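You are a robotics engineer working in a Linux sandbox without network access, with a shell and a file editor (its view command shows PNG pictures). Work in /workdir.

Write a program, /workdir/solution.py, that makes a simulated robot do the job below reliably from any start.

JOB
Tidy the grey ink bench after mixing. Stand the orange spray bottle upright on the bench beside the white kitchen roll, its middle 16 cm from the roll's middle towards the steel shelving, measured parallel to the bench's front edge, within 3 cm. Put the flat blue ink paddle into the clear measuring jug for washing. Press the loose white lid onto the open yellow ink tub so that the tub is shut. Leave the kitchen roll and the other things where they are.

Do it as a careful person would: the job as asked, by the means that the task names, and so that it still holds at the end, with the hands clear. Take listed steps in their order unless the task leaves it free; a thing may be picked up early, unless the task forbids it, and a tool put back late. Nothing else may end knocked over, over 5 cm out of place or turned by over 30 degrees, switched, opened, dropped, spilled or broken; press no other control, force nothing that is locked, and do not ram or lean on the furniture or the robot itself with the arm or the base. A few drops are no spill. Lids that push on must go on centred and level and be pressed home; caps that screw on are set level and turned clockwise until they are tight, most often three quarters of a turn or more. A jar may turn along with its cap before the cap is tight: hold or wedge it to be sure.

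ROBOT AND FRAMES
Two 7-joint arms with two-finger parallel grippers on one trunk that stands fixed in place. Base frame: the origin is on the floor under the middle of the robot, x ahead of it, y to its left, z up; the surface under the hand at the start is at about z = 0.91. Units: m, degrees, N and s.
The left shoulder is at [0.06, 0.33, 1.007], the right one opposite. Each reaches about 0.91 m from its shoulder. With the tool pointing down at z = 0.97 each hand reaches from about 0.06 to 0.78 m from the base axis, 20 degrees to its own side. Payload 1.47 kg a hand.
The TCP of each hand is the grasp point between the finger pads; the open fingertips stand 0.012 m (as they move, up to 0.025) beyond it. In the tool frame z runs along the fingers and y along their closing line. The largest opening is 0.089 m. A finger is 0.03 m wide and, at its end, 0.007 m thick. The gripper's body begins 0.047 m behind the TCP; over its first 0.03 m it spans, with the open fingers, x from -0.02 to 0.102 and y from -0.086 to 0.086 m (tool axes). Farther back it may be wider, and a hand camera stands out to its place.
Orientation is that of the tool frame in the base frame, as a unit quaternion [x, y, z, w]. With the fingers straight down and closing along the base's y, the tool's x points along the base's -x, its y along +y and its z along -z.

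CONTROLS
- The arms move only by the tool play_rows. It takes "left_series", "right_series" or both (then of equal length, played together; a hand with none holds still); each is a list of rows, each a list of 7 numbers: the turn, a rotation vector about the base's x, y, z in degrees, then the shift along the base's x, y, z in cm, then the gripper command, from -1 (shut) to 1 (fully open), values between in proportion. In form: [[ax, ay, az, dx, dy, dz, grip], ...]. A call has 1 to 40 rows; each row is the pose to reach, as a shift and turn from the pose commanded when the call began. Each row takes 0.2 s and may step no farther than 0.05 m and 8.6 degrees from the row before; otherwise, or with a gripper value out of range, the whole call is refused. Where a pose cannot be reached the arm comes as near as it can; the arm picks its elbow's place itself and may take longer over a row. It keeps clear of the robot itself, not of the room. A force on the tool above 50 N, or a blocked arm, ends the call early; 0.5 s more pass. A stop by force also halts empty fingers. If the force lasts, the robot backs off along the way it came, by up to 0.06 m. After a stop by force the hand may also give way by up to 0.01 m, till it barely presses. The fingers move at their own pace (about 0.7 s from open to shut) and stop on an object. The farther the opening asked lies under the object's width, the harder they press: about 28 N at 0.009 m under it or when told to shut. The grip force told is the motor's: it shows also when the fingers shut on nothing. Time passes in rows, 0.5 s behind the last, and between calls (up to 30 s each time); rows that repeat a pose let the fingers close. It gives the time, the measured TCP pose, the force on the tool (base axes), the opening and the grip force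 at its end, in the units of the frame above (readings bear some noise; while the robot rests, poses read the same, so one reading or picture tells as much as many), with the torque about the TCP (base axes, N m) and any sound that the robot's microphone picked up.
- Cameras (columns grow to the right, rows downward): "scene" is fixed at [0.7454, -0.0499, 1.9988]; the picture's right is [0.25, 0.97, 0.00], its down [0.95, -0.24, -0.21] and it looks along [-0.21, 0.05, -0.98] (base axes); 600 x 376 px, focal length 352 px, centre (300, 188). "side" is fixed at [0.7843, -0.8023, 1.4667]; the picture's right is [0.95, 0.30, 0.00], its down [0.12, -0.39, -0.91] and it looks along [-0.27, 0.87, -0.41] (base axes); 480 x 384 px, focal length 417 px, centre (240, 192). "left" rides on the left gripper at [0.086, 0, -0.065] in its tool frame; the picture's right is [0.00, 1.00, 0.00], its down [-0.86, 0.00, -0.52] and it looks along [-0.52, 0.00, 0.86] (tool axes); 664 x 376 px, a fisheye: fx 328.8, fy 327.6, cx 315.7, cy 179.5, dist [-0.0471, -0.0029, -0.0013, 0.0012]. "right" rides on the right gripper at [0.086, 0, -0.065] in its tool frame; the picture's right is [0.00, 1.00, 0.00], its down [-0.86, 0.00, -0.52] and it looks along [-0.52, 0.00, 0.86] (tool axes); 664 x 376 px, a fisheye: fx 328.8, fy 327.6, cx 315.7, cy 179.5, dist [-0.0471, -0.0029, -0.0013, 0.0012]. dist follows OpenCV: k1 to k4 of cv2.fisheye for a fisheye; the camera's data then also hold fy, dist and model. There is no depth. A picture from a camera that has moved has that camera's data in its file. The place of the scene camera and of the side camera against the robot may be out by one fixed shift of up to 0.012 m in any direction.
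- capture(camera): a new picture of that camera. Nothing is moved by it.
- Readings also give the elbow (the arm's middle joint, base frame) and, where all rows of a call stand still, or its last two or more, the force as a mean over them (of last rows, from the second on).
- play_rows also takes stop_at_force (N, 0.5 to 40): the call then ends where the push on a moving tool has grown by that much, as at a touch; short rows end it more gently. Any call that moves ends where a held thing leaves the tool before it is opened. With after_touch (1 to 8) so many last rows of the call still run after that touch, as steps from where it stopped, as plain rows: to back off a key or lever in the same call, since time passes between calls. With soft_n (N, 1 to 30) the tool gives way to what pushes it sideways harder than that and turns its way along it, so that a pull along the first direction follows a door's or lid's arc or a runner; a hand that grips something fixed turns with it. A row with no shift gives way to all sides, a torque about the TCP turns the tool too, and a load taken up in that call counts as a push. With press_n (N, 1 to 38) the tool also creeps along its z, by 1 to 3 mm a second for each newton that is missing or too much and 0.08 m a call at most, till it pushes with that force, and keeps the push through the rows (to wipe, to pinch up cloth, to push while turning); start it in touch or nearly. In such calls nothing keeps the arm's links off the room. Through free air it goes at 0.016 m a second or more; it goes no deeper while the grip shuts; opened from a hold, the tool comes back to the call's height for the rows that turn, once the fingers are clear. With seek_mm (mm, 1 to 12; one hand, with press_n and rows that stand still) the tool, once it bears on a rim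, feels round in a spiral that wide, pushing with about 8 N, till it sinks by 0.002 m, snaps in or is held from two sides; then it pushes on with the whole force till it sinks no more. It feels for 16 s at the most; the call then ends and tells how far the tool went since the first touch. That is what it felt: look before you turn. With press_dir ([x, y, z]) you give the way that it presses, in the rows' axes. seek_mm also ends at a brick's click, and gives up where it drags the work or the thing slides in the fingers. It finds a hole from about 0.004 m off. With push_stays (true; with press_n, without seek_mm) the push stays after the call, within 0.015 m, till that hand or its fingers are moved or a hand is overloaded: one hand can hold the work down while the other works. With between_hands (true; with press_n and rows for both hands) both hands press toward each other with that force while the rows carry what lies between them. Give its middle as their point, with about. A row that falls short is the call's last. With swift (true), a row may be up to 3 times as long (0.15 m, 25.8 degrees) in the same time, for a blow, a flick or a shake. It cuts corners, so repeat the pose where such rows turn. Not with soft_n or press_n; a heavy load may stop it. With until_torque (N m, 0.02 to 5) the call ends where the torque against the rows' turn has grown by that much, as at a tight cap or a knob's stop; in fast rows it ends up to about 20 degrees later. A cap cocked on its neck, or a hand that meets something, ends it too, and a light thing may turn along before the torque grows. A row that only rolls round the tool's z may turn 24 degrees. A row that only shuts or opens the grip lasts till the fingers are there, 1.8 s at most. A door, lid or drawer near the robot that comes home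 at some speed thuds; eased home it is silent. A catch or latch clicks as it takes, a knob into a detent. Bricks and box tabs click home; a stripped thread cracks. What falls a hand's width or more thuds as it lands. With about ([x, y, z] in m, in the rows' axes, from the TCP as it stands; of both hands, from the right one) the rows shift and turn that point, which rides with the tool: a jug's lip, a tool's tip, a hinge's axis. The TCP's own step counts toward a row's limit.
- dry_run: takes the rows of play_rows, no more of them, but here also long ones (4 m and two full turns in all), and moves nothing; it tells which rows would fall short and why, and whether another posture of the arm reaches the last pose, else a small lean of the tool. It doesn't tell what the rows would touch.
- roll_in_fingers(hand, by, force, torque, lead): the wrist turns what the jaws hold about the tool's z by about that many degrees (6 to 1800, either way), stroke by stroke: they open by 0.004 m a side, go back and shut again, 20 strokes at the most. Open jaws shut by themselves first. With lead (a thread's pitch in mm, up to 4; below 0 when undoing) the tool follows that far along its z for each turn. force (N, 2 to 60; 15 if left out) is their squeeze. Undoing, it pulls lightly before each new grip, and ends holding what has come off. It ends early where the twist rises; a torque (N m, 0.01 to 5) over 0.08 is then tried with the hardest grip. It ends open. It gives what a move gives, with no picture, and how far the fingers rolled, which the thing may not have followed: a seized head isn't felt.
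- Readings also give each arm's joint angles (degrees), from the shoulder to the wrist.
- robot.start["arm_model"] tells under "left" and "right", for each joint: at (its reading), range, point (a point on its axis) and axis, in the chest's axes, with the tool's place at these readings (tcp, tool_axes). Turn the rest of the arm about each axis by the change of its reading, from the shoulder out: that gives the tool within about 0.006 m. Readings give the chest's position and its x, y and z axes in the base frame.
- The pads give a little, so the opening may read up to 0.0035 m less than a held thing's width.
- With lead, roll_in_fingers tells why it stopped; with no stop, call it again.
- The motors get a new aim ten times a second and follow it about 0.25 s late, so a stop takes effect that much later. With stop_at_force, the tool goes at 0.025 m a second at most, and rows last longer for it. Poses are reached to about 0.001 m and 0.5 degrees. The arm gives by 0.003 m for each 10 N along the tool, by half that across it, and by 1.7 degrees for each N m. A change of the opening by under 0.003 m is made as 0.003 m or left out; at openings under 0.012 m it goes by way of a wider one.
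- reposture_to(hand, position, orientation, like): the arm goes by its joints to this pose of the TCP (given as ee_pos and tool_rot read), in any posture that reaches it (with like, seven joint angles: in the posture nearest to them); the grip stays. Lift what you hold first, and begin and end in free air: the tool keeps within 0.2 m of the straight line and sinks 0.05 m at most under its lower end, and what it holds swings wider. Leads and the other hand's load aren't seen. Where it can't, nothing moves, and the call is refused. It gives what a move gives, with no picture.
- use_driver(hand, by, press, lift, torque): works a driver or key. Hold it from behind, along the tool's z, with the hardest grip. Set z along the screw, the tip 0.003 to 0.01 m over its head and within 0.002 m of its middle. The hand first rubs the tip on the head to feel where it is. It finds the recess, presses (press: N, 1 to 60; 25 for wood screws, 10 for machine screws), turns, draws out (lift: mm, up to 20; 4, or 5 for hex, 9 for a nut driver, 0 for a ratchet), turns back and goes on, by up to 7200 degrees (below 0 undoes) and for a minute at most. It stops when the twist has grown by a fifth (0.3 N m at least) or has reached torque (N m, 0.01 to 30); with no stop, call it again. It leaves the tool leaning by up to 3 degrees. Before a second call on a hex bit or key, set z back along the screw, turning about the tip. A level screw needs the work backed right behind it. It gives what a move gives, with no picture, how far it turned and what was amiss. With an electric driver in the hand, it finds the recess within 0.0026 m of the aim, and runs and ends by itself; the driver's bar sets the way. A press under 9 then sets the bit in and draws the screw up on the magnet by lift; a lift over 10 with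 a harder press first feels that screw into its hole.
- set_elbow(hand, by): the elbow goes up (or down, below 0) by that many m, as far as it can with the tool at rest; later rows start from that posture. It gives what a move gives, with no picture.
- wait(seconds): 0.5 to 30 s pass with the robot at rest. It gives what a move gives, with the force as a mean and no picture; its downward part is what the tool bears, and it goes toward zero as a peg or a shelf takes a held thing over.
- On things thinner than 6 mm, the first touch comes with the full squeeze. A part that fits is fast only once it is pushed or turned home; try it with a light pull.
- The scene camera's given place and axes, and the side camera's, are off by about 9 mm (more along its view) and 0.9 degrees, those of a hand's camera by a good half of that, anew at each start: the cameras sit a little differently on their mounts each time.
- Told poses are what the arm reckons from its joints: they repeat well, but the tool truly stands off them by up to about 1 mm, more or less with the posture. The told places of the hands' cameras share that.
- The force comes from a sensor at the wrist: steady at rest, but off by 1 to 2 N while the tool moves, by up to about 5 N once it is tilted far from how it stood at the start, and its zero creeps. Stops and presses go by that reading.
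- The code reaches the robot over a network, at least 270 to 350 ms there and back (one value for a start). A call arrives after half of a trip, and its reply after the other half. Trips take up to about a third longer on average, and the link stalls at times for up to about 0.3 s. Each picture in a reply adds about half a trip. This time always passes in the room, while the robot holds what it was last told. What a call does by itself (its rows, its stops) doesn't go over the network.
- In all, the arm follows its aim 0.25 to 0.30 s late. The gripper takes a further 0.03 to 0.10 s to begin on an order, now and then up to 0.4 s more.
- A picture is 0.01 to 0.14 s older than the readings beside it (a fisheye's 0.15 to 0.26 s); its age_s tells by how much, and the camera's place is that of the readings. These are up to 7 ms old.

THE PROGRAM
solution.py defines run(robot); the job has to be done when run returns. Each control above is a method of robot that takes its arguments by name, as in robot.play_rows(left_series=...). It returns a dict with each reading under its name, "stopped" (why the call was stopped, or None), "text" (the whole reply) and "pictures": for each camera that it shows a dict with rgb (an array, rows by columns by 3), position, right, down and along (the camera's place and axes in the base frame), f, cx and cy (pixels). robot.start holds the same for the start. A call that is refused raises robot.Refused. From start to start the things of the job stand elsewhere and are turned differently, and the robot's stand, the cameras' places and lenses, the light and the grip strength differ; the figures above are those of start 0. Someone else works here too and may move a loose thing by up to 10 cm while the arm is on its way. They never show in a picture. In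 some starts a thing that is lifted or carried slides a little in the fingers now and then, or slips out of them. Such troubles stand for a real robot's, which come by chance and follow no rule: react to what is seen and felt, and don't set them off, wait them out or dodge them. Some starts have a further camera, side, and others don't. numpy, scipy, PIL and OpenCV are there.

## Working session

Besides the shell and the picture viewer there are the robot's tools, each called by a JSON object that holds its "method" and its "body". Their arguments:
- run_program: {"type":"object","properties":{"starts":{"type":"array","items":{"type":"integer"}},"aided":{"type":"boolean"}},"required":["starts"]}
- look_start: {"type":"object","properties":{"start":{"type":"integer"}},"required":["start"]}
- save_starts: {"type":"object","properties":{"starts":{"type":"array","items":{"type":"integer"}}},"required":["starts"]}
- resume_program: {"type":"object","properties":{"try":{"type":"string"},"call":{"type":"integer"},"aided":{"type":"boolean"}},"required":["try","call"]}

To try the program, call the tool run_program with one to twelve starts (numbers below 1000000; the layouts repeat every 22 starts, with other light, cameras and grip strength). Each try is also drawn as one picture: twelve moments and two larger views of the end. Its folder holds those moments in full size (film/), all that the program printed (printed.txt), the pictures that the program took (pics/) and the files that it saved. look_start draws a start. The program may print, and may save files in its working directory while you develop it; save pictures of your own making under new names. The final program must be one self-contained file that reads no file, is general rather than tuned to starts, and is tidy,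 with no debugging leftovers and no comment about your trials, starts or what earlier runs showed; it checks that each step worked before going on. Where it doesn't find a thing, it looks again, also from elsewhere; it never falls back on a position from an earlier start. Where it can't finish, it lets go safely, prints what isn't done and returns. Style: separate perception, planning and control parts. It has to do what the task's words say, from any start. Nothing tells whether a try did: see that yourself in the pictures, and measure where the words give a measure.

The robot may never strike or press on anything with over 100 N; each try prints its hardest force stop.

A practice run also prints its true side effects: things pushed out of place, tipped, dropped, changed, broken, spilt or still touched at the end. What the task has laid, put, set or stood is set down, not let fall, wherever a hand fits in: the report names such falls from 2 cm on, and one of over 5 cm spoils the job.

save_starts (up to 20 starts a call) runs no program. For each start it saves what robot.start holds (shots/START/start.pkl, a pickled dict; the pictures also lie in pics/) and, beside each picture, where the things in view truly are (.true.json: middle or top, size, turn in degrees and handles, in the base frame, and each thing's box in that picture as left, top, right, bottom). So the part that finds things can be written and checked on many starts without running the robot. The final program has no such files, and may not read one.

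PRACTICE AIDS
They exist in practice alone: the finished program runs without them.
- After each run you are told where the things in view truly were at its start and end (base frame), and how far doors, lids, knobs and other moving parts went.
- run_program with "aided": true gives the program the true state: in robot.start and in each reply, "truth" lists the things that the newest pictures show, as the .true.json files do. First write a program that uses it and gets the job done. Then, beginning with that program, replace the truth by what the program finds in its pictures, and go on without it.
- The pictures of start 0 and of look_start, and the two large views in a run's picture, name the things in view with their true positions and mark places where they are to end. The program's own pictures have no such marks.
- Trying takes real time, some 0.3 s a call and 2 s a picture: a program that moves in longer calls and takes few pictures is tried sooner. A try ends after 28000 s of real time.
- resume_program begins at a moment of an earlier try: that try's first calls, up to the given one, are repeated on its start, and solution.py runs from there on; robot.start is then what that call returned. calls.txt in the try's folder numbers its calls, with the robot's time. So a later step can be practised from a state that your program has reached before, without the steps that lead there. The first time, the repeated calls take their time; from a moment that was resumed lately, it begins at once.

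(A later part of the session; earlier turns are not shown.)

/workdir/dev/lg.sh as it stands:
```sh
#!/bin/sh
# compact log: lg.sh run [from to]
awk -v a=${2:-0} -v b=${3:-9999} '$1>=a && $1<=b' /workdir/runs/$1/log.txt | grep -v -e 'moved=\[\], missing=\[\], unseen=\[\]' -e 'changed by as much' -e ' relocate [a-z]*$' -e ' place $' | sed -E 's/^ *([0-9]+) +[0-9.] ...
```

{"method": "run_program", "body": {"starts": [14,17,18,19], "aided": true}}

```text
start 14: the program ran to its end; ended at 589 s after 227 calls; force stops 0; side effects: none; picture: runs/028_start14/film.png
truly, at the start (base frame, m): small spray bottle middle [0.79, 0.165, 0.932], turned 159.0 degrees; ink bench worktop top [0.588, 0.05, 0.91], turned -90.0 degrees; blue ink paddle middle [0.386, 0.438, 0.916], turned 96.0 degrees; measuring jug middle [0.837, 0.051, 0.982], turned 105.0 degrees; yellow ink tub middle [0.336, -0.056, 0.964], turned -107.0 degrees; scrubbing brush middle [0.609, 0.111, 0.952], turned 89.0 degrees; yellow ink tub lid middle [0.45, 0.194, 0.915], turned 90.0 degrees; kitchen roll middle [0.574, 0.436, 1.025], turned 90.0 degrees
truly, at the end (base frame, m): small spray bottle middle [0.581, 0.271, 1.022], turned 153.0 degrees; ink bench worktop top [0.588, 0.05, 0.91], turned -90.0 degrees; blue ink paddle middle [0.829, 0.013, 1.02], turned 61.0 degrees; measuring jug middle [0.837, 0.051, 0.982], turned 105.0 degrees; yellow ink tub middle [0.337, -0.062, 0.964], turned -106.0 degrees; mixing cup middle [0.4, -0.5, 0.955], turned 90.0 degrees; kitchen roll middle [0.574, 0.436, 1.025], turned 90.0 degrees
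truly, parts that move: kitchen scale tare button slides from 0 (shut) to 2 (open) mm: -0 at the start, -0 to -0 on the way, -0 at the end; small spray bottle trigger turns from 0 (shut) to 20 (open) degrees: -0 at the start, -0 to -0 on the way, -0 at the end; top ink bench drawer slides from 0 (shut) to 475 (open) mm: 0 at the start, 0 to 0 on the way, 0 at the end; second ink bench drawer slides from 0 (shut) to 475 (open) mm: 0 at the start, 0 to 0 on the way, 0 at the end
The bench is tidy.

start 17: the program ran to its end; ended at 557 s after 222 calls; force stops 0; side effects: none; picture: runs/028_start17/film.png
truly, at the start (base frame, m): small spray bottle middle [0.767, 0.132, 0.932], turned 91.0 degrees; ink bench worktop top [0.588, 0.05, 0.91], turned -90.0 degrees; blue ink paddle middle [0.335, 0.202, 0.916], turned 90.0 degrees; measuring jug middle [0.767, -0.203, 0.982], turned -81.0 degrees; yellow ink tub middle [0.327, -0.138, 0.964], turned 94.0 degrees; yellow ink tub lid middle [0.45, 0.192, 0.915], turned 90.0 degrees; scrubbing brush middle [0.609, 0.108, 0.952], turned 89.0 degrees; sponge middle [0.5, -0.37, 0.926]
truly, at the end (base frame, m): small spray bottle middle [0.61, 0.381, 1.022], turned 162.0 degrees; ink bench worktop top [0.588, 0.05, 0.91], turned -90.0 degrees; blue ink paddle middle [0.789, -0.181, 1.021], turned -161.0 degrees; measuring jug middle [0.767, -0.203, 0.982], turned -81.0 degrees; yellow ink tub middle [0.321, -0.145, 0.964], turned 94.0 degrees; mixing cup middle [0.4, -0.5, 0.955], turned 90.0 degrees; small spray bottle trigger middle [0.639, 0.371, 1.09], turned to -0.0 degrees (shut 0.0, open 20.0)
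truly, parts that move: kitchen scale tare button slides from 0 (shut) to 2 (open) mm: -0 at the start, -0 to -0 on the way, -0 at the end; small spray bottle trigger turns from 0 (shut) to 20 (open) degrees: -0 at the start, -0 to -0 on the way, -0 at the end
The bench is tidy.

start 18: the program ran to its end; ended at 659 s after 264 calls; force stops 0; side effects: none; picture: runs/028_start18/film.png
truly, at the start (base frame, m): small spray bottle middle [0.867, 0.107, 0.932], turned 91.0 degrees; ink bench worktop top [0.688, 0.05, 0.91], turned -90.0 degrees; blue ink paddle middle [0.409, 0.306, 0.916], turned -81.0 degrees; measuring jug middle [0.827, -0.134, 0.982], turned -82.0 degrees; yellow ink tub middle [0.483, -0.065, 0.964], turned 31.0 degrees; yellow ink tub lid middle [0.55, 0.167, 0.915], turned 90.0 degrees
truly, at the end (base frame, m): small spray bottle middle [0.712, 0.242, 1.022], turned 134.0 degrees; ink bench worktop top [0.688, 0.05, 0.91], turned -90.0 degrees; blue ink paddle middle [0.802, -0.107, 1.02], turned -29.0 degrees; measuring jug middle [0.827, -0.134, 0.982], turned -82.0 degrees; yellow ink tub middle [0.481, -0.07, 0.964], turned 31.0 degrees
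truly, parts that move: small spray bottle trigger turns from 0 (shut) to 20 (open) degrees: -0 at the start, -0 to -0 on the way, -0 at the end; top ink bench drawer slides from 0 (shut) to 475 (open) mm: 0 at the start, 0 to 0 on the way, 0 at the end; second ink bench drawer slides from 0 (shut) to 475 (open) mm: 0 at the start, 0 to 0 on the way, 0 at the end; kitchen scale tare button slides from 0 (shut) to 2 (open) mm: -0 at the start, -0 to -0 on the way, -0 at the end
Setback: the bottle has slipped out of the fingers.
The bench is tidy.

start 19: the program ran to its end; ended at 538 s after 208 calls; force stops 0; side effects: none; picture: runs/028_start19/film.png
truly, at the start (base frame, m): small spray bottle middle [0.823, 0.282, 0.933], turned -70.0 degrees; ink bench worktop top [0.638, 0.0, 0.91], turned -90.0 degrees; blue ink paddle middle [0.472, 0.397, 0.916], turned 58.0 degrees; measuring jug middle [0.81, 0.016, 0.982], turned -96.0 degrees; yellow ink tub middle [0.389, -0.007, 0.964], turned 25.0 degrees; scrubbing brush middle [0.565, 0.093, 0.952], turned 128.0 degrees; yellow ink tub lid middle [0.416, 0.197, 0.915], turned 82.0 degrees
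truly, at the end (base frame, m): small spray bottle middle [0.647, 0.258, 1.022], turned -92.0 degrees; ink bench worktop top [0.638, 0.0, 0.91], turned -90.0 degrees; blue ink paddle middle [0.798, 0.009, 1.02], turned 59.0 degrees; measuring jug middle [0.81, 0.016, 0.982], turned -96.0 degrees; yellow ink tub middle [0.391, -0.013, 0.964], turned 25.0 degrees; mixing cup middle [0.45, -0.55, 0.955], turned 90.0 degrees
truly, parts that move: kitchen scale tare button slides from 0 (shut) to 2 (open) mm: -0 at the start, -0 to -0 on the way, -0 at the end; small spray bottle trigger turns from 0 (shut) to 20 (open) degrees: -0 at the start, -0 to -0 on the way, -0 at the end; top ink bench drawer slides from 0 (shut) to 475 (open) mm: 0 at the start, 0 to 0 on the way, 0 at the end; second ink bench drawer slides from 0 (shut) to 475 (open) mm: 0 at the start, 0 to 0 on the way, 0 at the end
The bench is tidy.
```

```bash
cd /workdir; for s in 14 18; do echo == $s; W=200 dev/lg.sh 028_start$s | grep -v -e ' carry ' -e 'True'; done
```

```text
== 14
0 tour 
20 find bottle err[-1.5,0.0,0.2] paddle err[1.1,-2.2,-0.5] brush err[-1.6,-2.0,0.0] tub err[0.2,-0.0,-0.5] roll err[0.2,-3.0,0.0] lid err[0.9,-2.6,-0.2] jug err[0.1,-2.2,0.0] 
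20 pick bottle
20  plan left c6.6 (.145 -.007 -.016) tilt10.0 cam-1 
31  grip left .0328 
42 pick bottle
42  plan left c24.6 (.085 .000 .000) tilt5.0 cam-1 
52  m bottle None None (.713 .127 .942) yaw85 el-5 err[-2.2,1.0,0.2] 
53  grip left .0787 
57  seen bottle (.086 -.000 .000) tilt4.7 cam-1 was (.086 -.000 .000) tilt4.7 cam-1 cert 0.55 err[-1.3,0.9,-0.2] w.0787 tt 94 
62  seen bottle (.088 .002 .000) tilt4.7 cam-1 was (.086 -.000 .000) tilt4.7 cam-1 cert 0.1 err[-0.4,-5.5,0.6] w.0787 tt 95 
62  lower (.802 .206 .942) yaw162 el-5
68   seen bottle (.088 .002 .000) tilt4.7 cam-1 was (.088 .002 .000) tilt4.7 cam-1 cert 0.1 err[-0.3,-4.5,-0.2] w.0787 tt 94 
73  review Review(moved=[],missing=[bottle],unseen=[]) {bot: 0.39} 
78 pick bottle
78  plan left c8.7 (.085 .000 .000) tilt-35.0 cam-1 
88  grip left .0795 
92  seen bottle (.082 .002 .000) tilt-33.6 cam-1 was (.084 .001 -.000) tilt-34.9 cam-1 cert 0.88 err[-3.0,-3.8,-0.6] w.0795 tt 95 
98  seen bottle (.081 .002 .001) tilt-33.8 cam-1 was (.082 .002 .000) tilt-33.6 cam-1 cert 0.89 err[-4.1,1.1,5.3] w.0795 tt 1 
98  lower (.571 .275 .910) yaw-120 el90
104   seen bottle (.080 .002 .001) tilt-33.9 cam-1 was (.081 .002 .001) tilt-33.8 cam-1 cert 0.79 err[-3.7,1.2,4.4] w.0795 tt 1 
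118 pick paddle
118  plan right c9.9 (-.109 .000 .025) tilt25.0 cam+1 
129  grip right .0221 
133  seen paddle (-.103 .000 .022) tilt27.0 cam+1 was (-.109 -.001 .025) tilt25.0 cam+1 cert 0.93 err[1.9,-5.8,-1.0] w.0221 tt 0 
135     joints off by 12 right [-8,37,35,60,71,38,88] [-13,40,47,61,63,33,90]
139  seen paddle (-.109 .001 .022) tilt22.2 cam+1 was (-.103 .000 .022) tilt27.0 cam+1 cert 0.98 err[-0.2,-0.4,-2.9] w.0221 tt 111 
139  lower (.826 .008 1.028) yaw60 el-63
142   touch False dz -3.8 F[0.  0.1 0.7] [-19,43,47,80,102,33,47] 
148  review Review(moved=[paddle],missing=[],unseen=[]) {pad: 1.0} 
157 clamp (.451 .191 .910) yaw120 el0 (.336 -.056 .910) yaw90 el0 
157 bring 
165  review Review(moved=[],missing=[jug],unseen=[]) {bot: 0.76,pad: 1.0,bru: 0.85,tub: 0.68,rol: 0.81,lid: 0.87,jug: 0.17} 
175  deliver 
191     ! play_rows {'stopped': 'stopped in row 3 (right hand): the held thing left the tool
201 press 
202  grip right .0000 
210     ! play_rows {'heard': 'snap'}
210  press None [ .3359 -.0642  1.0448] F[-3.48 -3.28 18.02] 
227 END {'bottle': '(.573 .272 .910) yaw-117 el90','paddle': '(.828 .004 1.017) yaw56 el-62','roll': '(.574 .433 .910) yaw0 el0','lid': '(.337 -.063 1.012) yaw90 el-0'} cpu 101
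== 18
0 tour 
20 find bottle err[1.9,2.8,0.2] paddle err[-0.3,1.3,-0.5] brush err[-3.0,1.0,0.0] tub err[0.9,0.8,-0.5] roll err[0.0,1.5,0.0] lid err[0.0,1.0,-0.2] jug err[0.2,0.3,0.0] 
20 pick bottle
20  plan left c29.9 (.085 .000 .000) tilt35.0 cam+1 
30  grip left .0788 
34  seen bottle (.084 .000 -.000) tilt34.4 cam+1 was (.084 .000 -.000) tilt35.3 cam+1 cert 0.97 err[0.6,2.2,0.6] w.0788 tt 95 
35     ! play_rows {'stopped': 'stopped in row 5 (left hand): the held thing left the tool
35     joints off by 129 left [17,48,-5,49,-6,53,10] [-23,7,-1,109,28,77,-119]
35  place SETBACK a move was cut short: stopped in row 5 (left hand): the held thing left the tool
41 find bottle err[1.8,2.2,-0.8] 
48 pick bottle
48  plan left c29.4 (.085 .000 .000) tilt35.0 cam+1 
59  grip left .0788 
63  seen bottle (.084 -.000 .003) tilt34.6 cam+1 was (.085 .000 .001) tilt35.0 cam+1 cert 0.99 err[1.0,2.0,1.3] w.0788 tt 95 
68  seen bottle (.084 -.001 -.003) tilt37.9 cam+1 was (.084 -.000 .003) tilt34.6 cam+1 cert 0.95 err[-0.8,0.4,0.1] w.0788 tt 98 
68  lower (.532 .291 .942) yaw104 el-5
74   seen bottle (.085 -.001 -.002) tilt37.3 cam+1 was (.084 -.001 -.003) tilt37.9 cam+1 cert 1.0 err[-0.8,0.1,1.4] w.0788 tt 95 
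84 pick bottle
84  plan left c9.1 (.085 .000 .003) tilt-30.0 cam-1 
94  grip left .0792 
98  seen bottle (.085 .001 .003) tilt-28.9 cam-1 was (.086 .002 .002) tilt-30.4 cam-1 cert 0.98 err[-3.6,1.5,-0.3] w.0792 tt 95 
103  seen bottle (.084 .000 .005) tilt-30.2 cam-1 was (.085 .001 .003) tilt-28.9 cam-1 cert 0.87 err[-2.5,-0.1,3.6] w.0792 tt 2 
103  lower (.704 .247 .910) yaw-135 el90
109   seen bottle (.084 .000 .004) tilt-30.2 cam-1 was (.084 .000 .005) tilt-30.2 cam-1 cert 0.85 err[-2.1,-0.4,3.5] w.0792 tt 1 
123 pick paddle
123  plan left c20.6 (-.013 .000 .024) tilt-15.0 cam+1 
134  grip left .0220 
138  seen paddle (-.013 -.000 .025) tilt-13.7 cam+1 was (-.013 .000 .024) tilt-15.2 cam+1 cert 1.0 err[-0.2,1.2,-1.2] w.0220 tt 0 
144  seen paddle (-.014 .000 .028) tilt-13.0 cam+1 was (-.013 -.000 .025) tilt-13.7 cam+1 cert 0.99 err[0.9,1.2,-0.7] w.0220 tt 0 
144  lower (.498 .448 .915) yaw78 el0
157 pick paddle
157  plan right c7.6 (-.113 .000 .025) tilt35.0 cam+1 
168  grip right .0220 
172  seen paddle (-.115 .001 .025) tilt36.3 cam+1 was (-.114 .001 .025) tilt35.3 cam+1 cert 0.96 err[0.6,0.4,-1.6] w.0220 tt 0 
178  seen paddle (-.114 .000 .022) tilt36.9 cam+1 was (-.115 .001 .025) tilt36.3 cam+1 cert 0.97 err[0.8,-0.8,0.4] w.0220 tt 116 
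178  lower (.799 -.103 1.028) yaw-30 el-63
195 clamp (.550 .168 .910) yaw90 el0 (.484 -.064 .910) yaw90 el0 
195 bring 
212  deliver 
238 press 
239  grip right .0000 
247     ! play_rows {'heard': 'snap'}
247  press None [ .4816 -.0695  1.0449] F[-4.31 -2.66 17.1 ] 
264 END {'paddle': '(.800 -.104 1.020) yaw-26 el-61','roll': '(.706 .405 .910) yaw0 el0','lid': '(.482 -.070 1.012) yaw90 el-0','bottle': '(.707 .250 .910) yaw-137 el90'} cpu 109
```

View /workdir/runs/028_start14/film.png

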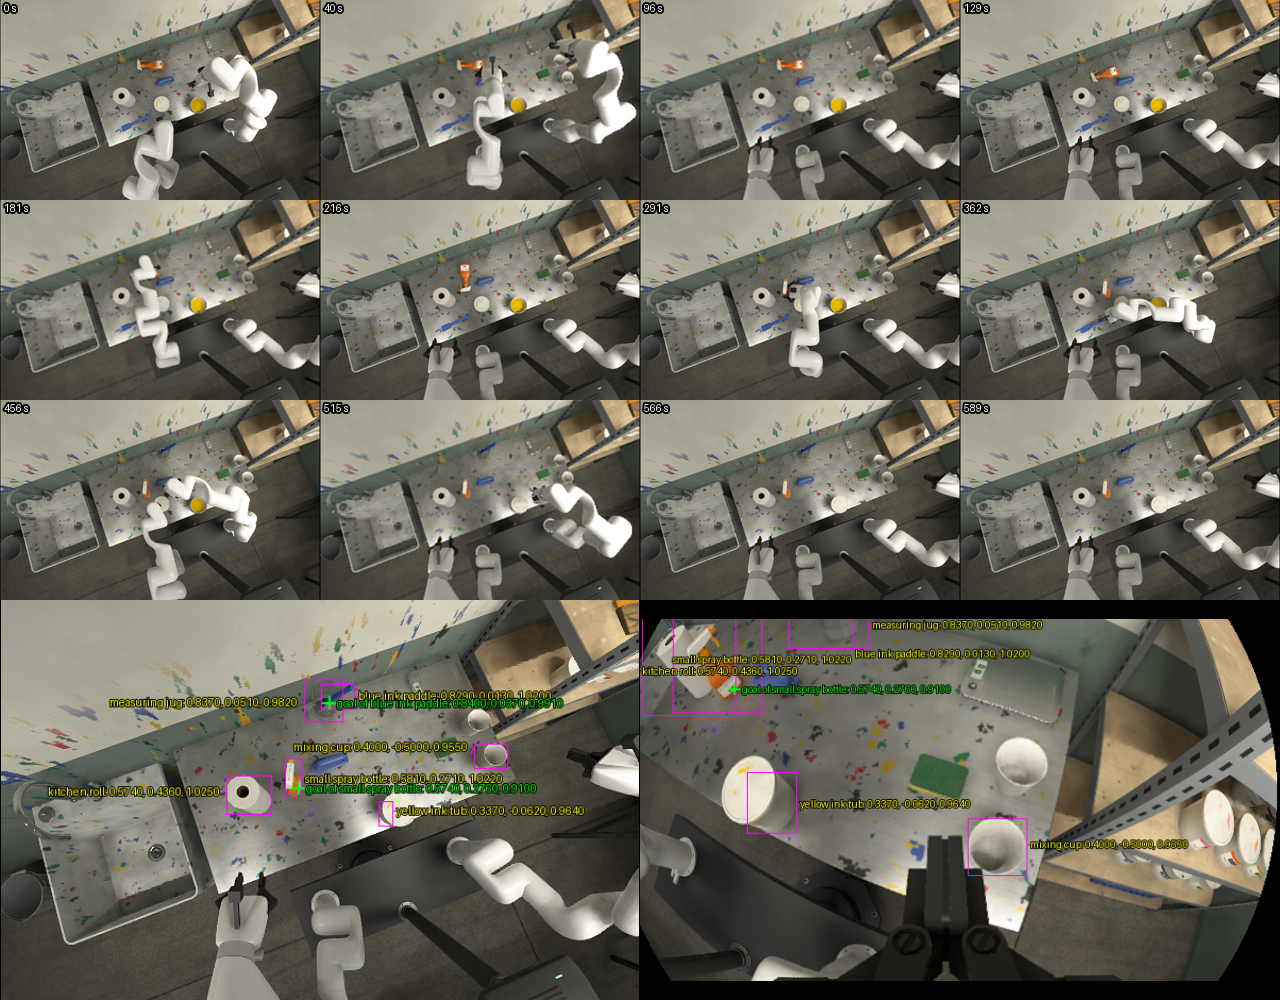

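```bash
cd /workdir/dev; awk '$1>=42 && $1<=78' ../runs/028_start14/log.txt | cut -c1-220; python runlib.py 3 028_start14:50,52,56,57,59,60,61,62,67,68,73
```

```text
 42  148.8  pick bottle
 42  148.8   plan -> left c24.6 (0.085 0.000 0.000) tilt5.0 cam-1 [11.3s]
 48  170.2   review -> Review(moved=[], missing=[], unseen=[]) {bot: 0.93, pad: 0.86, bru: 0.77, tub: 0.76, rol: 0.73, lid: 0.84, jug: 0.28} [0.3s]
 48  170.2   measure -> bottle True 0.93 (0.714 0.126 0.942) yaw85 el-5 err[-1.7, 0.0, 0.2](age0) [0.1s]
 50  174.9   measure -> bottle True 1.0 (0.713 0.127 0.942) yaw85 el-5 err[-2.2, 1.0, 0.2](age0) [0.0s]
 52  177.8   measure -> bottle None None (0.713 0.127 0.942) yaw85 el-5 err[-2.2, 1.0, 0.2](age0) [0.0s]
 53  180.9   grip -> left 0.0787 [0.0s]
 54  183.1  place 
 57  183.1   grasp_seen -> bottle (0.086 -0.000 0.000) tilt4.7 cam-1 was (0.086 -0.000 0.000) tilt4.7 cam-1 cert 0.55 err[-1.3, 0.9, -0.2](age0) w0.0787 true tilt 94 [0.5s]
 62  194.2   review -> Review(moved=[], missing=[], unseen=[]) {pad: 0.96, bru: 0.72, tub: 0.77, rol: 0.69, lid: 0.84, jug: 0.28} [0.3s]
 62  194.2   grasp_seen -> bottle (0.088 0.002 0.000) tilt4.7 cam-1 was (0.086 -0.000 0.000) tilt4.7 cam-1 cert 0.1 err[-0.4, -5.5, 0.6](age0) w0.0787 true tilt 95 [0.6s]
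 62  194.2   lower (0.802 0.206 0.942) yaw162 el-5
 65  200.9       ! play_rows {'stopped': "stopped in row 8 (left hand): the force on the tool changed by as much as was asked; the commanded pose now lies on the row's line, as far along as th"}
 65  203.2    touch -> True dz 0.5 F[-0.3  0.  -4.8] [14, 43, -9, 60, 6, 77, -12] [0.0s]
 68  203.2    grasp_seen -> bottle (0.088 0.002 0.000) tilt4.7 cam-1 was (0.088 0.002 0.000) tilt4.7 cam-1 cert 0.1 err[-0.3, -4.5, -0.2](age0) w0.0787 true tilt 94 [0.4s]
 70  210.1  relocate bottle
 73  215.5   review -> Review(moved=[], missing=[bottle], unseen=[]) {bot: 0.39} [0.8s]
 77  229.5   review -> Review(moved=[], missing=[], unseen=[]) {bot: 0.86} [0.1s]
 77  229.5   measure -> bottle True 0.86 (0.801 0.207 0.942) yaw162 el-5 err[-1.8, -3.7, 0.2](age0) [0.1s]
 78  235.6  pick bottle
 78  235.6   plan -> left c8.7 (0.085 0.000 0.000) tilt-35.0 cam-1 [13.5s]
```

View /workdir/dev/a.png

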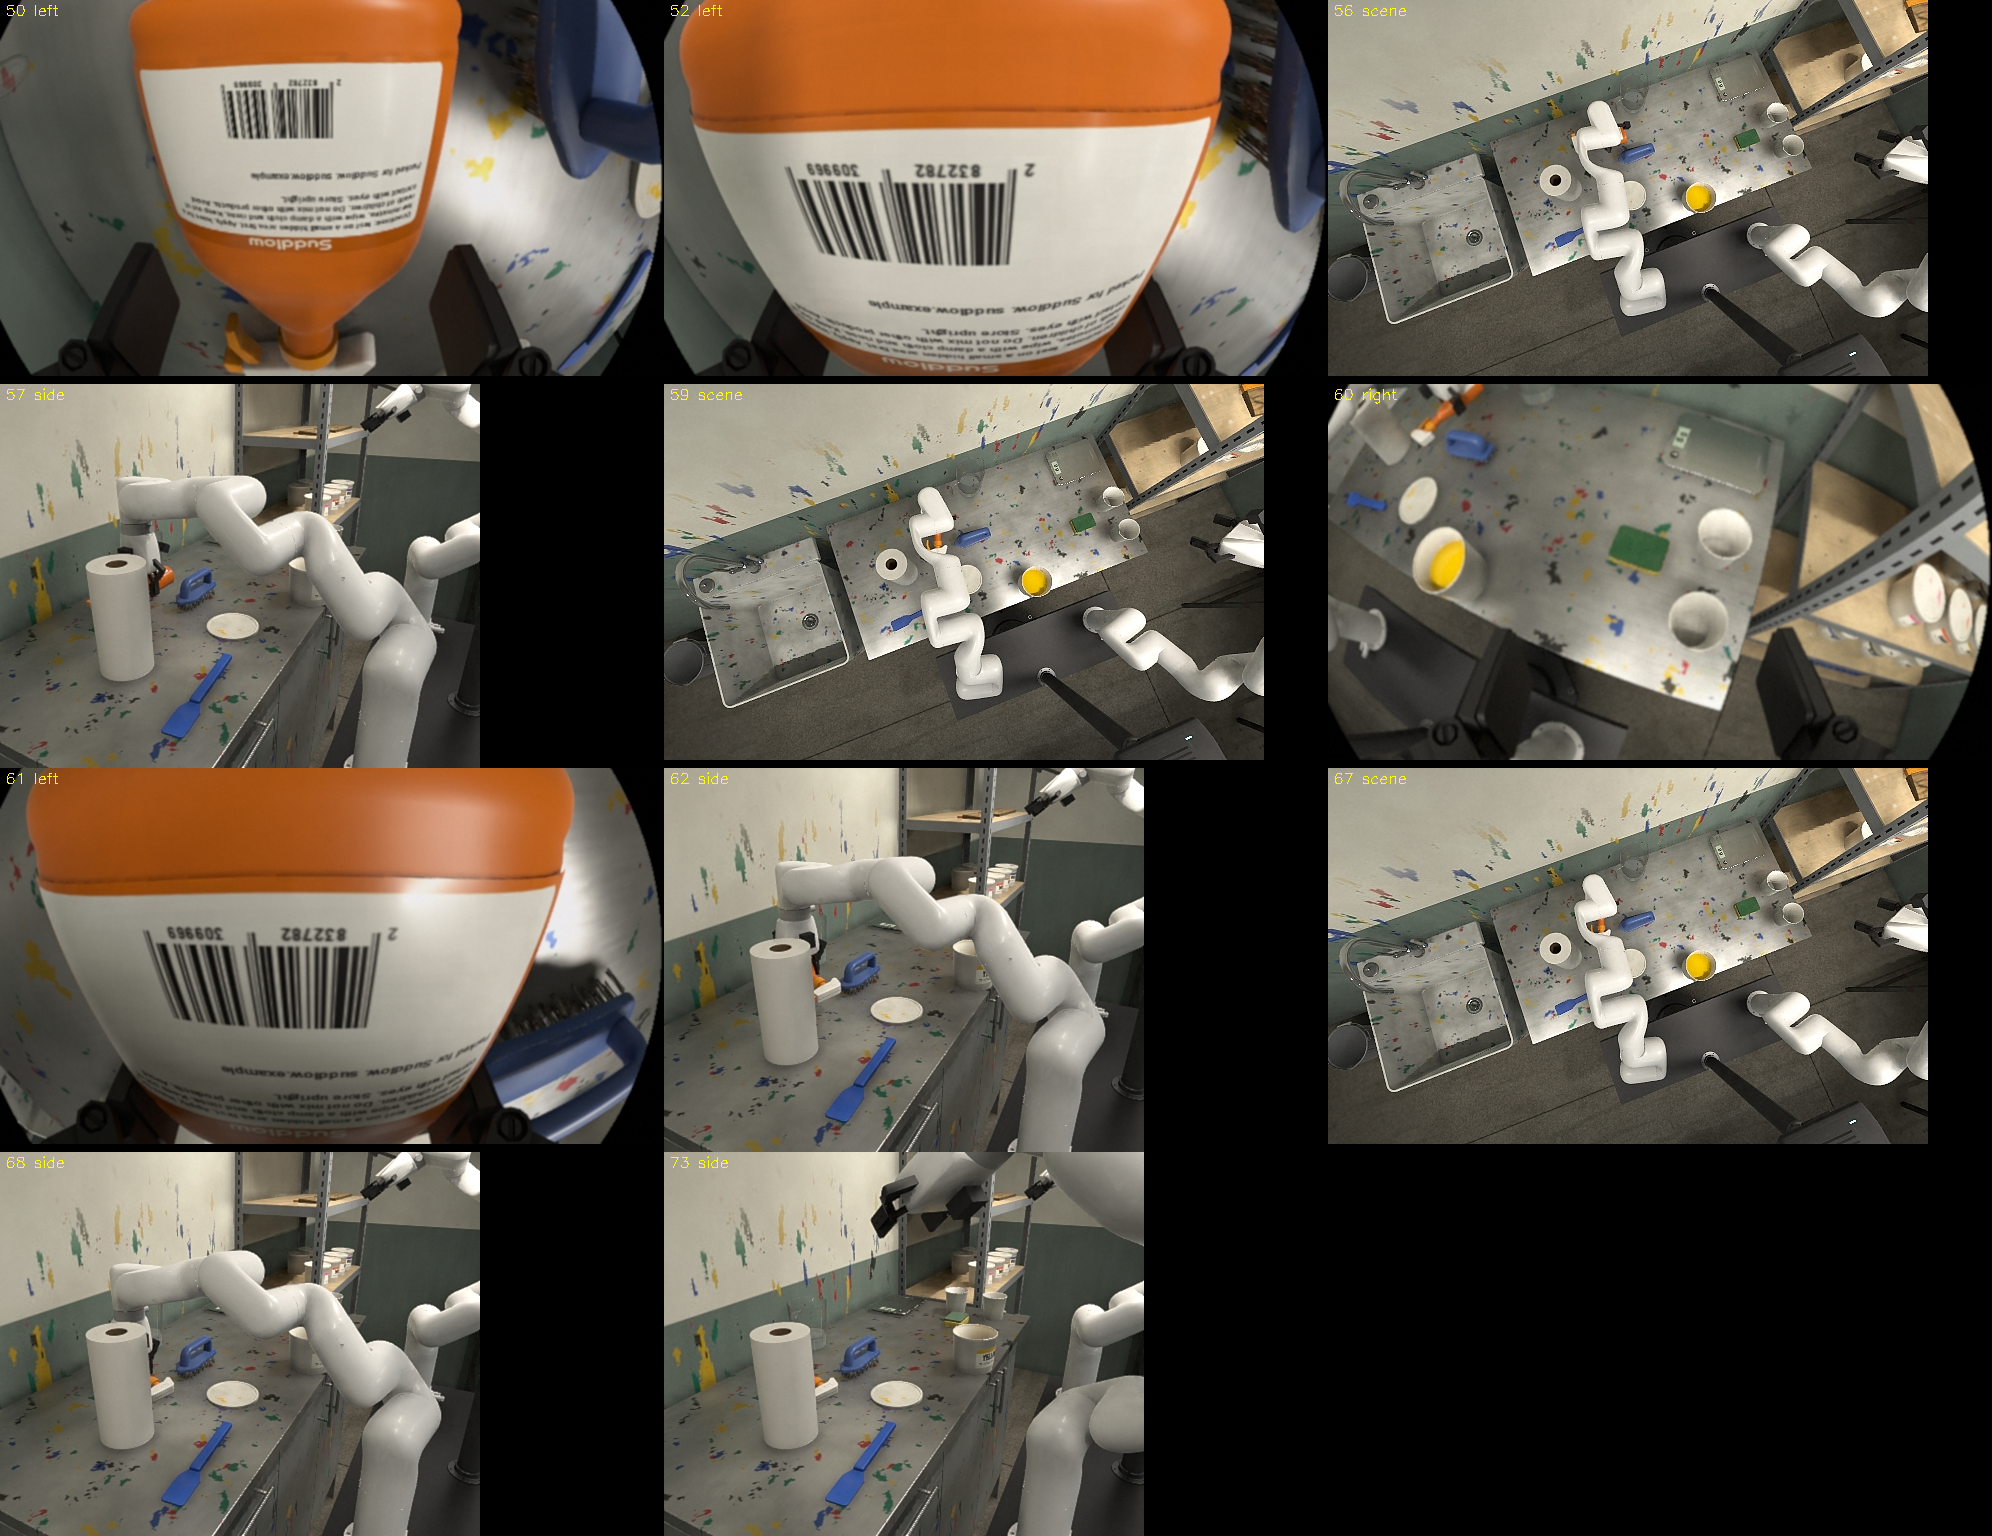

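```bash
cd /workdir; cat src/p1a_views.py src/p1b_find.py
```

```text
# =============================================================================
# Perception: cameras, their calibration, and finding the bench and the things
# =============================================================================

SEARCH_AREA = ((0.18, 1.06), (-0.72, 0.80))


def grid(area, cell, z):
    xs, ys = (np.arange(low, high, cell) for low, high in area)
    return np.stack(np.broadcast_arrays(xs[:, None], ys[None, :], z), -1)


def around(place, reach):
    return tuple((place[i] - reach, place[i] + reach) for i in range(2))


def sample(image, pixels):
    """Image values at pixel positions of any array shape; zero outside the image."""
    flat = pixels.reshape(-1, 2).astype(np.float32)
    sheet = np.resize(flat, (len(flat) // 512 + 1, 512, 2))
    values = cv2.remap(image, sheet, None, cv2.INTER_LINEAR)
    return values.reshape((-1,) + image.shape[2:])[:len(flat)].reshape(
        pixels.shape[:-1] + image.shape[2:])


def sample_finely(image, pixels):
    """Like sample, for few pixels of a plain image, and smooth enough to fit with."""
    return map_coordinates(image, pixels.T[::-1], output=float, order=1, mode="nearest")


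def vertex(before, peak, after):
    """Where a parabola through three equally spaced values peaks, in steps."""
    return 0.5 * (before - after) / min(before - 2 * peak + after, -1e-9)


class View:
    """One picture, with its camera's model and a mask of where the robot is in the way."""

    def __init__(self, camera, picture, robot_balls, mount=np.eye(4), jug=None):
        self.camera, self.rgb = camera, np.ascontiguousarray(picture["rgb"][..., :3])
        self.told = pose(picture["position"], axes_from(picture["along"], picture["right"]))
        self.pose = self.told @ mount
        self.focal = np.array([picture["f"], picture.get("fy", picture["f"])])
        self.centre = np.array([picture["cx"], picture["cy"]])
        self.fisheye = picture["dist"] if picture.get("model") == "fisheye" else None
        self.clear = self.mask(*robot_balls)
        self.jug, self.outlines = jug, {}

    def project(self, points):
        local = seen_from(self.pose, points)
        if self.fisheye is None:
            return local[..., :2] / np.maximum(local[..., 2:], 1e-3) * self.focal + self.centre
        off_axis = norm(local[..., :2]) + 1e-9
        angle = np.minimum(np.arctan2(off_axis, local[..., 2]), 1.5)
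        bent = angle * np.polyval([*self.fisheye[::-1], 1.0], angle * angle)
        return local[..., :2] * (bent / off_axis)[..., None] * self.focal + self.centre

    def pixel_size(self, points):
        return norm(points - place_of(self.pose)) / self.focal[0]

    def mask(self, centres, radii):
        clear = np.zeros(self.rgb.shape[:2], np.float32)
        clear[2:-2, 2:-2] = 1
        if self.fisheye is not None:
            pixels = np.moveaxis(np.indices(clear.shape)[::-1], 0, -1)
            clear[norm((pixels - self.centre) / self.focal) > 0.97] = 0
        for centre, radius in zip(centres, radii + (0.005 if self.camera in HANDS else 0.015)):
            line_of_sight = centre - place_of(self.pose)
            if line_of_sight @ self.pose[:3, 2] > radius:
                disc = pose(centre, axes_from(line_of_sight, self.pose[:3, 0]))
                corners = self.project(transform(disc, circle(16) * radius))
                cv2.fillPoly(clear, [np.int32(corners.clip(-5000, 5000))], 0)
        return clear

    def without(self, shape, where):
        """The same view, with a thing and what lies behind it masked out."""
        view = copy.copy(self)
        view.clear = self.clear.copy()
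        for piece in shape.pieces:
            corners = np.int32(self.project(transform(where, piece)).clip(-5000, 5000))
            cv2.fillConvexPoly(view.clear, cv2.convexHull(corners), 0)
            cv2.polylines(view.clear, [cv2.convexHull(corners)], True, 0, 7)
        return view

    def sees(self, points):
        """Which points show in their true colour: the jug's wall washes it out."""
        seen = sample(self.clear, self.project(points)) > 0.99
        if self.jug is not None:
            low, eye = seen_from(self.jug, points), seen_from(self.jug, place_of(self.pose))
            share = np.clip((JUG_HEIGHT - low[:, 2:]) / (eye[2] - low[:, 2:]), 0, 1)
            radii = norm(np.linspace(low, low + share * (eye - low), 16)[..., :2])
            seen &= (radii.min(0) > JUG_RADIUS) | (radii.max(0) < JUG_RADIUS - 0.002)
        return seen

    @cached_property
    def colours(self):
        """The picture, smoothed a little and balanced so that the bench is grey."""
        image = cv2.GaussianBlur(self.rgb.astype(np.float32), (0, 0), 0.6) + 4
        pixels = image[::4, ::4][self.clear[::4, ::4] > 0]
        dull = pixels[(np.ptp(pixels, axis=1) < 0.3 * pixels.max(1)) & (pixels.max(1) < 245)]
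        if len(dull) > 100:
            image /= np.median(dull / dull.mean(1, keepdims=True), axis=0)
        return image

    @cached_property
    def edges(self):
        """Edge strength (0 to 1) times the cosine and sine of twice the gradient's angle."""
        level = cv2.GaussianBlur(np.log(self.colours + 20), (0, 0), 0.7)
        dx, dy = (cv2.Sobel(level, cv2.CV_32F, i, 1 - i, scale=1 / 8) for i in (1, 0))
        tensor = np.dstack([(dx * dx - dy * dy).sum(2), (2 * dx * dy).sum(2)])
        strength = norm(tensor)
        noise = np.median(strength[self.clear > 0]) if self.clear.any() else 1.0
        return tensor / (strength + 3 * noise + 1e-9)[..., None]

    def outline(self, colour):
        """Signed distance in pixels to the border of the patches of a colour."""
        if colour not in self.outlines:
            patches = COLOURS[colour](*np.moveaxis(self.colours, -1, 0)).astype(np.uint8)
            borders, _ = cv2.findContours(patches, cv2.RETR_EXTERNAL, cv2.CHAIN_APPROX_SIMPLE)
            cv2.drawContours(patches, borders, -1, 1, cv2.FILLED)
            outside, inside = (cv2.distanceTransform(image, cv2.DIST_L2, 5).clip(0, 200)
                               for image in (1 - patches, patches))
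            self.outlines[colour] = np.where(patches, 0.5 - inside, outside - 0.5)
        return self.outlines[colour]


COLOURS = {
    "orange": lambda r, g, b: (r - b > 0.5 * r) & (g < 0.72 * r) & (g - b > 0.13 * r) & (r > 50),
    "yellow": lambda r, g, b: (r - b > 0.55 * r) & (g > 0.68 * r) & (r > 70),
    "blue": lambda r, g, b: (b - r > 0.26 * b) & (b - g > 0.15 * b) & (b > 35),
}


# ----- Calibration: the paint flecks on the bench must coincide in all views -----

def fleck_map(view, cell):
    """The bench's texture as seen from above, where it is usable, and its corners."""
    points = grid(SEARCH_AREA, cell, BENCH)
    pixels = view.project(points)
    texture = np.log(cv2.GaussianBlur(sample(view.colours, pixels), (0, 0), 0.7) + 10)
    texture -= cv2.GaussianBlur(texture, (0, 0), 0.01 / cell)
    offsets = points - place_of(view.pose)
    sharp = view.pixel_size(points) * norm(offsets) / -offsets[..., 2] < 0.006
    usable = np.uint8(sharp & (sample(view.clear, pixels) > 0.99))
    usable = cv2.erode(usable, np.ones((int(0.04 / cell),) * 2), borderValue=0)
    corners = cv2.goodFeaturesToTrack(norm(texture), 140, 0.02, 0.021 / cell, mask=usable,
                                      blockSize=int(0.011 / cell))
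    return texture, usable, [] if corners is None else corners[:, 0, ::-1].astype(int)


def match_flecks(views, cell, reach):
    """Pairs of view numbers, and the two places on the bench where they see one fleck."""
    maps = [fleck_map(view, cell) for view in views]
    half, pairs, spots = int(0.017 / cell), [], []
    for a, b in itertools.combinations(range(len(views)), 2):
        (texture, _, corners), (other, usable, _) = maps[a], maps[b]
        for i, j in corners:
            wide = half + reach
            if not usable[i, j] or min(i, j, *np.subtract(usable.shape, (i + 1, j + 1))) < wide:
                continue
            fit = cv2.matchTemplate(other[i - wide:i + wide + 1, j - wide:j + wide + 1],
                                    texture[i - half:i + half + 1, j - half:j + half + 1],
                                    cv2.TM_CCOEFF_NORMED)
            m, n = np.unravel_index(fit.argmax(), fit.shape)
            if fit[m, n] > 0.8 and 0 < min(m, n) and max(m, n) < 2 * reach:
                pairs.append((a, b))
                spots.append([(i, j), (i + m - reach + vertex(*fit[m - 1:m + 2, n]),
                                       j + n - reach + vertex(*fit[m, n - 1:n + 2]))])
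    spots = np.reshape(spots, (-1, 2, 2)) * cell + np.array(SEARCH_AREA)[:, 0]
    return np.reshape(pairs, (-1, 2)).astype(int), np.insert(spots, 2, BENCH, axis=2)


def calibrate(views):
    """How each camera really sits on its mount. The views are corrected in place."""
    cameras = sorted({view.camera for view in views})
    which = [cameras.index(view.camera) for view in views]
    told = np.array([view.told for view in views])
    spread = np.array([[0.004] * 3 + [0.007] * 3 if camera in HANDS
                       else [0.012] * 3 + [0.014] * 3 for camera in cameras])

    def mounts(values):
        values = values.reshape(-1, 6) * spread
        return pose(values[:, :3], rotation(values[:, 3:]))

    def mismatch(values, pairs, rays, noise):
        poses = (told @ mounts(values)[which])[pairs]
        rays = np.einsum("nkij,nkj->nki", axes_of(poses), rays)
        hits = place_of(poses) + rays * (BENCH - poses[..., 2, 3:]) / rays[..., 2:]
        return np.r_[((hits[:, 0] - hits[:, 1])[:, :2] / noise[:, None]).ravel(), values]

    values = np.zeros(spread.size)
    for cell, reach, scales in ((0.003, 14, (10, 3, 1.5)), (0.0015, 4, (1.5, 0.7))):
        pairs, spots = match_flecks(views, cell, reach)
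        poses = np.array([view.pose for view in views])[pairs]
        offsets = spots - place_of(poses)
        rays = np.einsum("nkji,nkj->nki", axes_of(poses), offsets)
        noise = 0.0004 + 0.0009 * norm(norm(offsets) ** 2 / offsets[..., 2])
        for scale in scales:
            values = least_squares(mismatch, values, loss="cauchy", f_scale=scale, max_nfev=15,
                                   args=(pairs, rays, noise)).x
        for view, mount in zip(views, mounts(values)[which]):
            view.pose = view.told @ mount
    return dict(zip(cameras, mounts(values)))


# ----- Round things and the bench, found by edges that agree between the views -----

RINGS = {  # radius and height of each circular edge
    "tub": ((0.0605, 0.108),),
    "lid": ((0.0635, 0.009),),
    "roll": ((0.0555, 0.229), (0.0205, 0.229)),
    "jug": ((0.0595, 0.146), (0.051, 0.045), (0.0515, 0.01)),
}
JUG_HANDLE = mirrored((0.064, 0.01, 0.1345), (0.095, 0.01, 0.1345),   # ends of its edges
                      (0.094, 0.0105, 0.06), (0.094, 0.0105, 0.125),
                      (0.0965, 0.0, 0.125), (0.0965, 0.009, 0.125)).reshape(-1, 2, 3)


def as_complex(pairs):
    return pairs[..., 0] + 1j * pairs[..., 1]


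def edge_map(views, points):
    """The views' edges laid onto a level grid of points, as complex numbers with
    twice the gradient's angle, and how many views see each point."""
    total, seen = 0, 0
    for view in views:
        pixels = view.project(points)
        edges, clear = as_complex(sample(view.edges, pixels)), sample(view.clear, pixels)
        along_x, along_y = np.gradient(as_complex(pixels), axis=(0, 1))
        gradient = np.sqrt(edges).conj()
        laid = ((along_x * gradient).real + 1j * (along_y * gradient).real) ** 2
        total = total + laid * (clear * np.abs(edges) / (np.abs(laid) + 1e-9))
        seen = seen + clear
    return total, seen


def edge_support(views, points, tangents):
    """Mean agreement (-1 to 1) of the views' edges with curves through points (..., n, 3),
    and how well these show: a view in which a pixel spans a millimetre counts as one."""
    total, seen = 0, 0
    for view in views:
        pixels = view.project(points)
        heading = as_complex(view.project(points + 0.001 * tangents) - pixels) ** 2
        agreement = -(as_complex(sample(view.edges, pixels)) * heading.conj()).real
        weight = sample(view.clear, pixels) * np.minimum(0.001 / view.pixel_size(points), 1.5)
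        total = total + (weight * agreement / (np.abs(heading) + 1e-9)).mean(-1)
        seen = seen + weight.mean(-1)
    return total / (seen + 0.15), seen


def ring_map(views, rings, area, cell=0.003):
    """How well rings agree with the views, for each place on the bench in an area."""
    score = 0
    for radius, height in rings:
        edges, seen = edge_map(views, grid(area, cell, BENCH + height))
        steps = np.arange(-int(radius / cell) - 2, int(radius / cell) + 3) * cell
        offsets = steps[:, None] + 1j * steps
        band = np.maximum(1 - np.abs(np.abs(offsets) - radius) / cell, 0)
        kernel = np.exp(2j * np.angle(offsets)) * band / band.sum()
        support, seen, across = (
            cv2.filter2D(np.float32(image), -1, weights, borderType=cv2.BORDER_CONSTANT)
            for image, weights in ((edges.real, kernel.real), (seen, np.abs(kernel)),
                                   (edges.imag, kernel.imag)))
        score = score + (support + across) / np.sqrt((seen + 0.5) * len(views))
    return score / len(rings)


def fit_rings(views, rings, guess, reach=0.006):
    """The pose near a guess at which rings agree best with the views, and how well they
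    do; that is None where the views hardly show the place."""
    spokes = circle(60)
    points = np.vstack([spokes * radius + height * Z for radius, height in rings])
    tangents = np.tile(np.cross(Z, spokes), (len(rings), 1))
    steps = grid(((-4, 5), (-4, 5)), 1, 0.0).reshape(-1, 3)
    place = place_of(guess)
    for step in (reach / 4, reach / 12, 0.00015):
        support, seen = edge_support(views, (place + step * steps)[:, None] + points, tangents)
        place = place + step * steps[support.argmax()]
    if seen.mean() < 0.27:
        return guess, None
    return pose(place, axes_of(guess)), support.max()


def find_round(views, name, scene, area, level=0.0):
    """The pose of a round thing at a level over the bench, and how well it is seen."""
    places = grid(area, 0.003, BENCH)
    area = tuple((low - 0.075, high + 0.075) for low, high in area)
    score = ring_map(views, np.add(RINGS[name], (0, level)), area)
    score = score[25:25 + places.shape[0], 25:25 + places.shape[1]]
    if name == "tub" or level:
        ink = colour_votes(views, "yellow", places + INK_LEVEL * Z)
        score *= ink < 0.15 if level else ink > 0.3
    room = scene.distance(places + 0.005 * Z, skip=(name, "paddle", "tub" if level else name))
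    score *= (room > 0.03) & (scene.inset(places) > 0.02)
    best = places.reshape(-1, 3)[score.argmax()]
    found, support = fit_rings(views, RINGS[name], pose(best + level * Z))
    return (turn_jug(views, found) if name == "jug" else found), support or 0.0


def turn_jug(views, jug):
    """The jug's pose, turned so that its handle matches the views."""
    starts, ends = JUG_HANDLE.swapaxes(0, 1)
    points = np.linspace(starts, ends, 10).reshape(-1, 3)
    tangents = np.tile(unit(ends - starts), (10, 1))
    poses = pose(place_of(jug), about(Z, np.arange(0, 360, 1.5) * DEG))
    support, _ = edge_support(views, transform(poses, points),
                              tangents @ axes_of(poses).swapaxes(1, 2))
    return poses[support.argmax()]


def find_bench(views):
    """The bench's front edge and wall (x) and its end at the shelving (y)."""
    points = grid(SEARCH_AREA, 0.003, BENCH)
    edges, seen = edge_map(views, points)
    across = edges.real / (seen + 2)
    xs, ys = points[:, 0, 0], points[0, :, 1]
    along_y = across[:, np.abs(ys) < 0.45].mean(1)
    front, wall = (xs[np.argmax(along_y * side)] for side in (xs < 0.5, xs > 0.75))
    along_x = -across[(xs > front) & (xs < wall)].mean(0)
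    return front, wall, ys[np.argmax(along_x * (ys < -0.4))]


# ----- Coloured things, found by their outlines -----

COLOUR_OF = {"bottle": "orange", "paddle": "blue", "brush": "blue"}


def colour_votes(views, colour, points):
    """The share of the views that show a colour where points lie."""
    votes, seen = 0, 0.5
    for view in views:
        pixels = view.project(points)
        clear = sample(view.clear, pixels)
        depth = -sample(view.outline(colour), pixels) * view.pixel_size(points)
        votes, seen = votes + clear * np.clip(0.5 + depth / 0.006, 0, 1), seen + clear
    return votes / seen


def rim_points(view, shape, where):
    """Points of a shape, in its own frame, that form its coloured outline in a view."""
    eye, loops, rims = seen_from(where, place_of(view.pose)), [], []
    for piece in shape.pieces:
        rays = (piece - eye) @ axes_from(piece.mean(0) - eye, (1, 2, 3))
        if rays[:, 2].min() < 0.002:
            return np.zeros((0, 3))
        hull = ConvexHull(rays[:, :2] / rays[:, 2:]).vertices
        loops.append(piece[np.r_[hull, hull[0]]])
    cones = [unit(np.cross(loop[1:] - eye, loop[:-1] - eye)) for loop in loops]
    for loop, own in zip(loops[:shape.coloured], cones):
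        run = np.r_[0, norm(np.diff(loop, axis=0)).cumsum()]
        rim = np.array([np.interp(np.arange(0, run[-1], 0.004), run, part) for part in loop.T]).T
        for cone in cones:
            if cone is not own:
                rim = rim[(unit(rim - eye) @ cone.T).max(1) > 0.002]
        rims.append(rim)
    rim = np.vstack(rims)
    return rim[view.sees(transform(where, rim))]


def fit_outline(views, name, guess, freedom=(0.03, 0.5), frame=None, witnesses=1):
    """The pose near a guess whose outline matches the views best, and the share of
    that outline which the views confirm; it is None where fewer of them than the
    witnesses wanted show the place. Freedom is how far the guess may be off in place
    and in angle, for all axes or for each axis of a frame."""
    shape = SHAPES[name]
    frame = pose(shape.middle_at(guess)) if frame is None else frame
    spread = np.concatenate([np.broadcast_to(part, 3) for part in freedom])
    local = inverse(frame) @ guess

    def varied(values):
        return frame @ pose(values[:3], rotation(values[3:])) @ local

    def misses(where, rims):
        return np.concatenate([
            sample_finely(view.outline(COLOUR_OF[name]), view.project(transform(where, rim)))
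            * view.pixel_size(place_of(where)) for view, rim in zip(views, rims)])

    def residuals(values, rims, noise):
        return np.r_[misses(varied(values * spread), rims) / noise, values]

    where, values = guess, np.zeros(6)
    for scale in (0.008, 0.003, 0.001):
        rims = [rim_points(view, shape, where) for view in views]
        sizes = np.repeat([view.pixel_size(place_of(where)) for view in views],
                          [len(rim) for rim in rims])
        if sum(len(rim) >= 30 for rim in rims) < witnesses:
            return guess, None
        values = least_squares(residuals, values, loss="arctan", f_scale=0.5, max_nfev=15,
                               args=(rims, 3 * np.hypot(scale, sizes))).x
        where = varied(values * spread)
    confirmed = np.abs(misses(where, rims)) < 0.0012 + np.maximum(sizes, 0.001)
    return where, np.average(confirmed, weights=1 / sizes)


def settled(name, where):
    """The pose at rest on the bench that is close to a given one, if there is any."""
    shape = SHAPES[name]
    for rest in RESTS[name]:
        turn = axes_of(where) @ axes_of(rest).T
        result = on_bench(0, 0, np.arctan2(turn[1, 0] - turn[0, 1], turn[0, 0] + turn[1, 1])) @ rest
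        offset = shape.middle_at(where) - shape.middle_at(result)
        if name == "brush" or (turn[2, 2] > np.cos(25 * DEG) and abs(offset[2]) < 0.01):
            return shifted(result, offset * (1, 1, 0))
    return None


def fit_resting(views, name, guess, shift, turn):
    """Like fit_outline; a thing that seems to lie flat on the bench is kept so."""
    flat = settled(name, guess)
    if flat is None:
        return fit_outline(views, name, guess, (shift, turn))
    return fit_outline(views, name, flat, ((shift, shift, 0), (0, 0, turn)))


def nudged(poses, shape, shifts, turns):
    """Poses shifted along a thing's own axes and turned about its middle."""
    return poses @ pose(shape.middle + shifts, rotation(turns)) @ pose(-shape.middle)


def filling(views, name, random):
    """A function that tells how well a thing at some poses fills patches of its colour."""
    shape, colour = SHAPES[name], COLOUR_OF[name]
    points = random.uniform(shape.corners.min(0) - 0.02, shape.corners.max(0) + 0.02, (6000, 3))
    depth = Shape(*shape.pieces[:shape.coloured]).distance(points)
    near = (np.abs(depth - 0.014) < 0.006) & (np.abs(points[:, 2] - shape.middle[2]) < 0.008)
    inside, beside = points[depth < 0][:40], points[near][:40]
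    return lambda poses: (colour_votes(views, colour, transform(poses, inside)).mean(-1)
                          - 0.7 * colour_votes(views, colour, transform(poses, beside)).mean(-1))


def rough_poses(views, name, cells, random):
    """A few distinct poses at which a thing fills cells of its colour, the best first."""
    shape, merit = SHAPES[name], filling(views, name, random)
    first, second = cells[random.integers(len(cells), size=(2, 40000))]
    keep = np.argsort(np.abs(norm(second - first) / shape.radius - 0.9) > 0.6, kind="stable")[:1500]
    length = unit((second - first)[keep] * (1, 1, name != "brush") + 1e-6 * X)
    width = np.cross(Z, length) + random.normal(size=length.shape) * np.abs(length[:, 2:])
    poses = pose((first + second)[keep] / 2, laid(axes_from(length, width))) @ pose(-shape.middle)
    poses = poses[np.argsort(-merit(poses))[:60]]
    for size in (0.014, 0.009, 0.005):
        shifts, turns = random.normal(0, size, (2, 16, len(poses), 3))
        tried = np.concatenate([poses[None], nudged(poses, shape, shifts, 12 * turns)])
        poses = tried[merit(tried).argmax(0), np.arange(len(poses))]
    chosen = []
    for where in poses[np.argsort(-merit(poses))]:
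        if all(norm(place_of(where - other)) > 0.025 or where[:3, 0] @ other[:3, 0] < 0.9
               for other in chosen):
            chosen.append(where)
    return chosen[:5]


def find_coloured(views, name, scene, random):
    """The pose of a coloured thing anywhere over the bench, and how well it is seen."""
    cells = np.vstack([grid(SEARCH_AREA, 0.011, BENCH + height).reshape(-1, 3)
                       for height in np.arange(0.006, 0.25, 0.02)])
    cells = cells[scene.inset(cells) > -0.02]
    cells = cells[colour_votes(views, COLOUR_OF[name], cells) > 0.55]
    if len(cells) < 3:
        return pose(), 0.0
    turns = {"bottle": X, "paddle": Z, "brush": Z}[name] * [[0], [np.pi]]
    guesses = [nudged(where, SHAPES[name], 0, turn)
               for where in rough_poses(views, name, cells, random) for turn in turns]
    fits = [fit_outline(views, name, guess, witnesses=2) for guess in guesses]
    fits = sorted((fit for fit in fits if fit[1]), key=lambda fit: -fit[1])[:3]
    fits = [fit_resting(views, name, where, 0.03, 0.5) for where, _ in fits]
    return max([(pose(), 0.0), *fits], key=lambda fit: fit[1] or 0.0)
```

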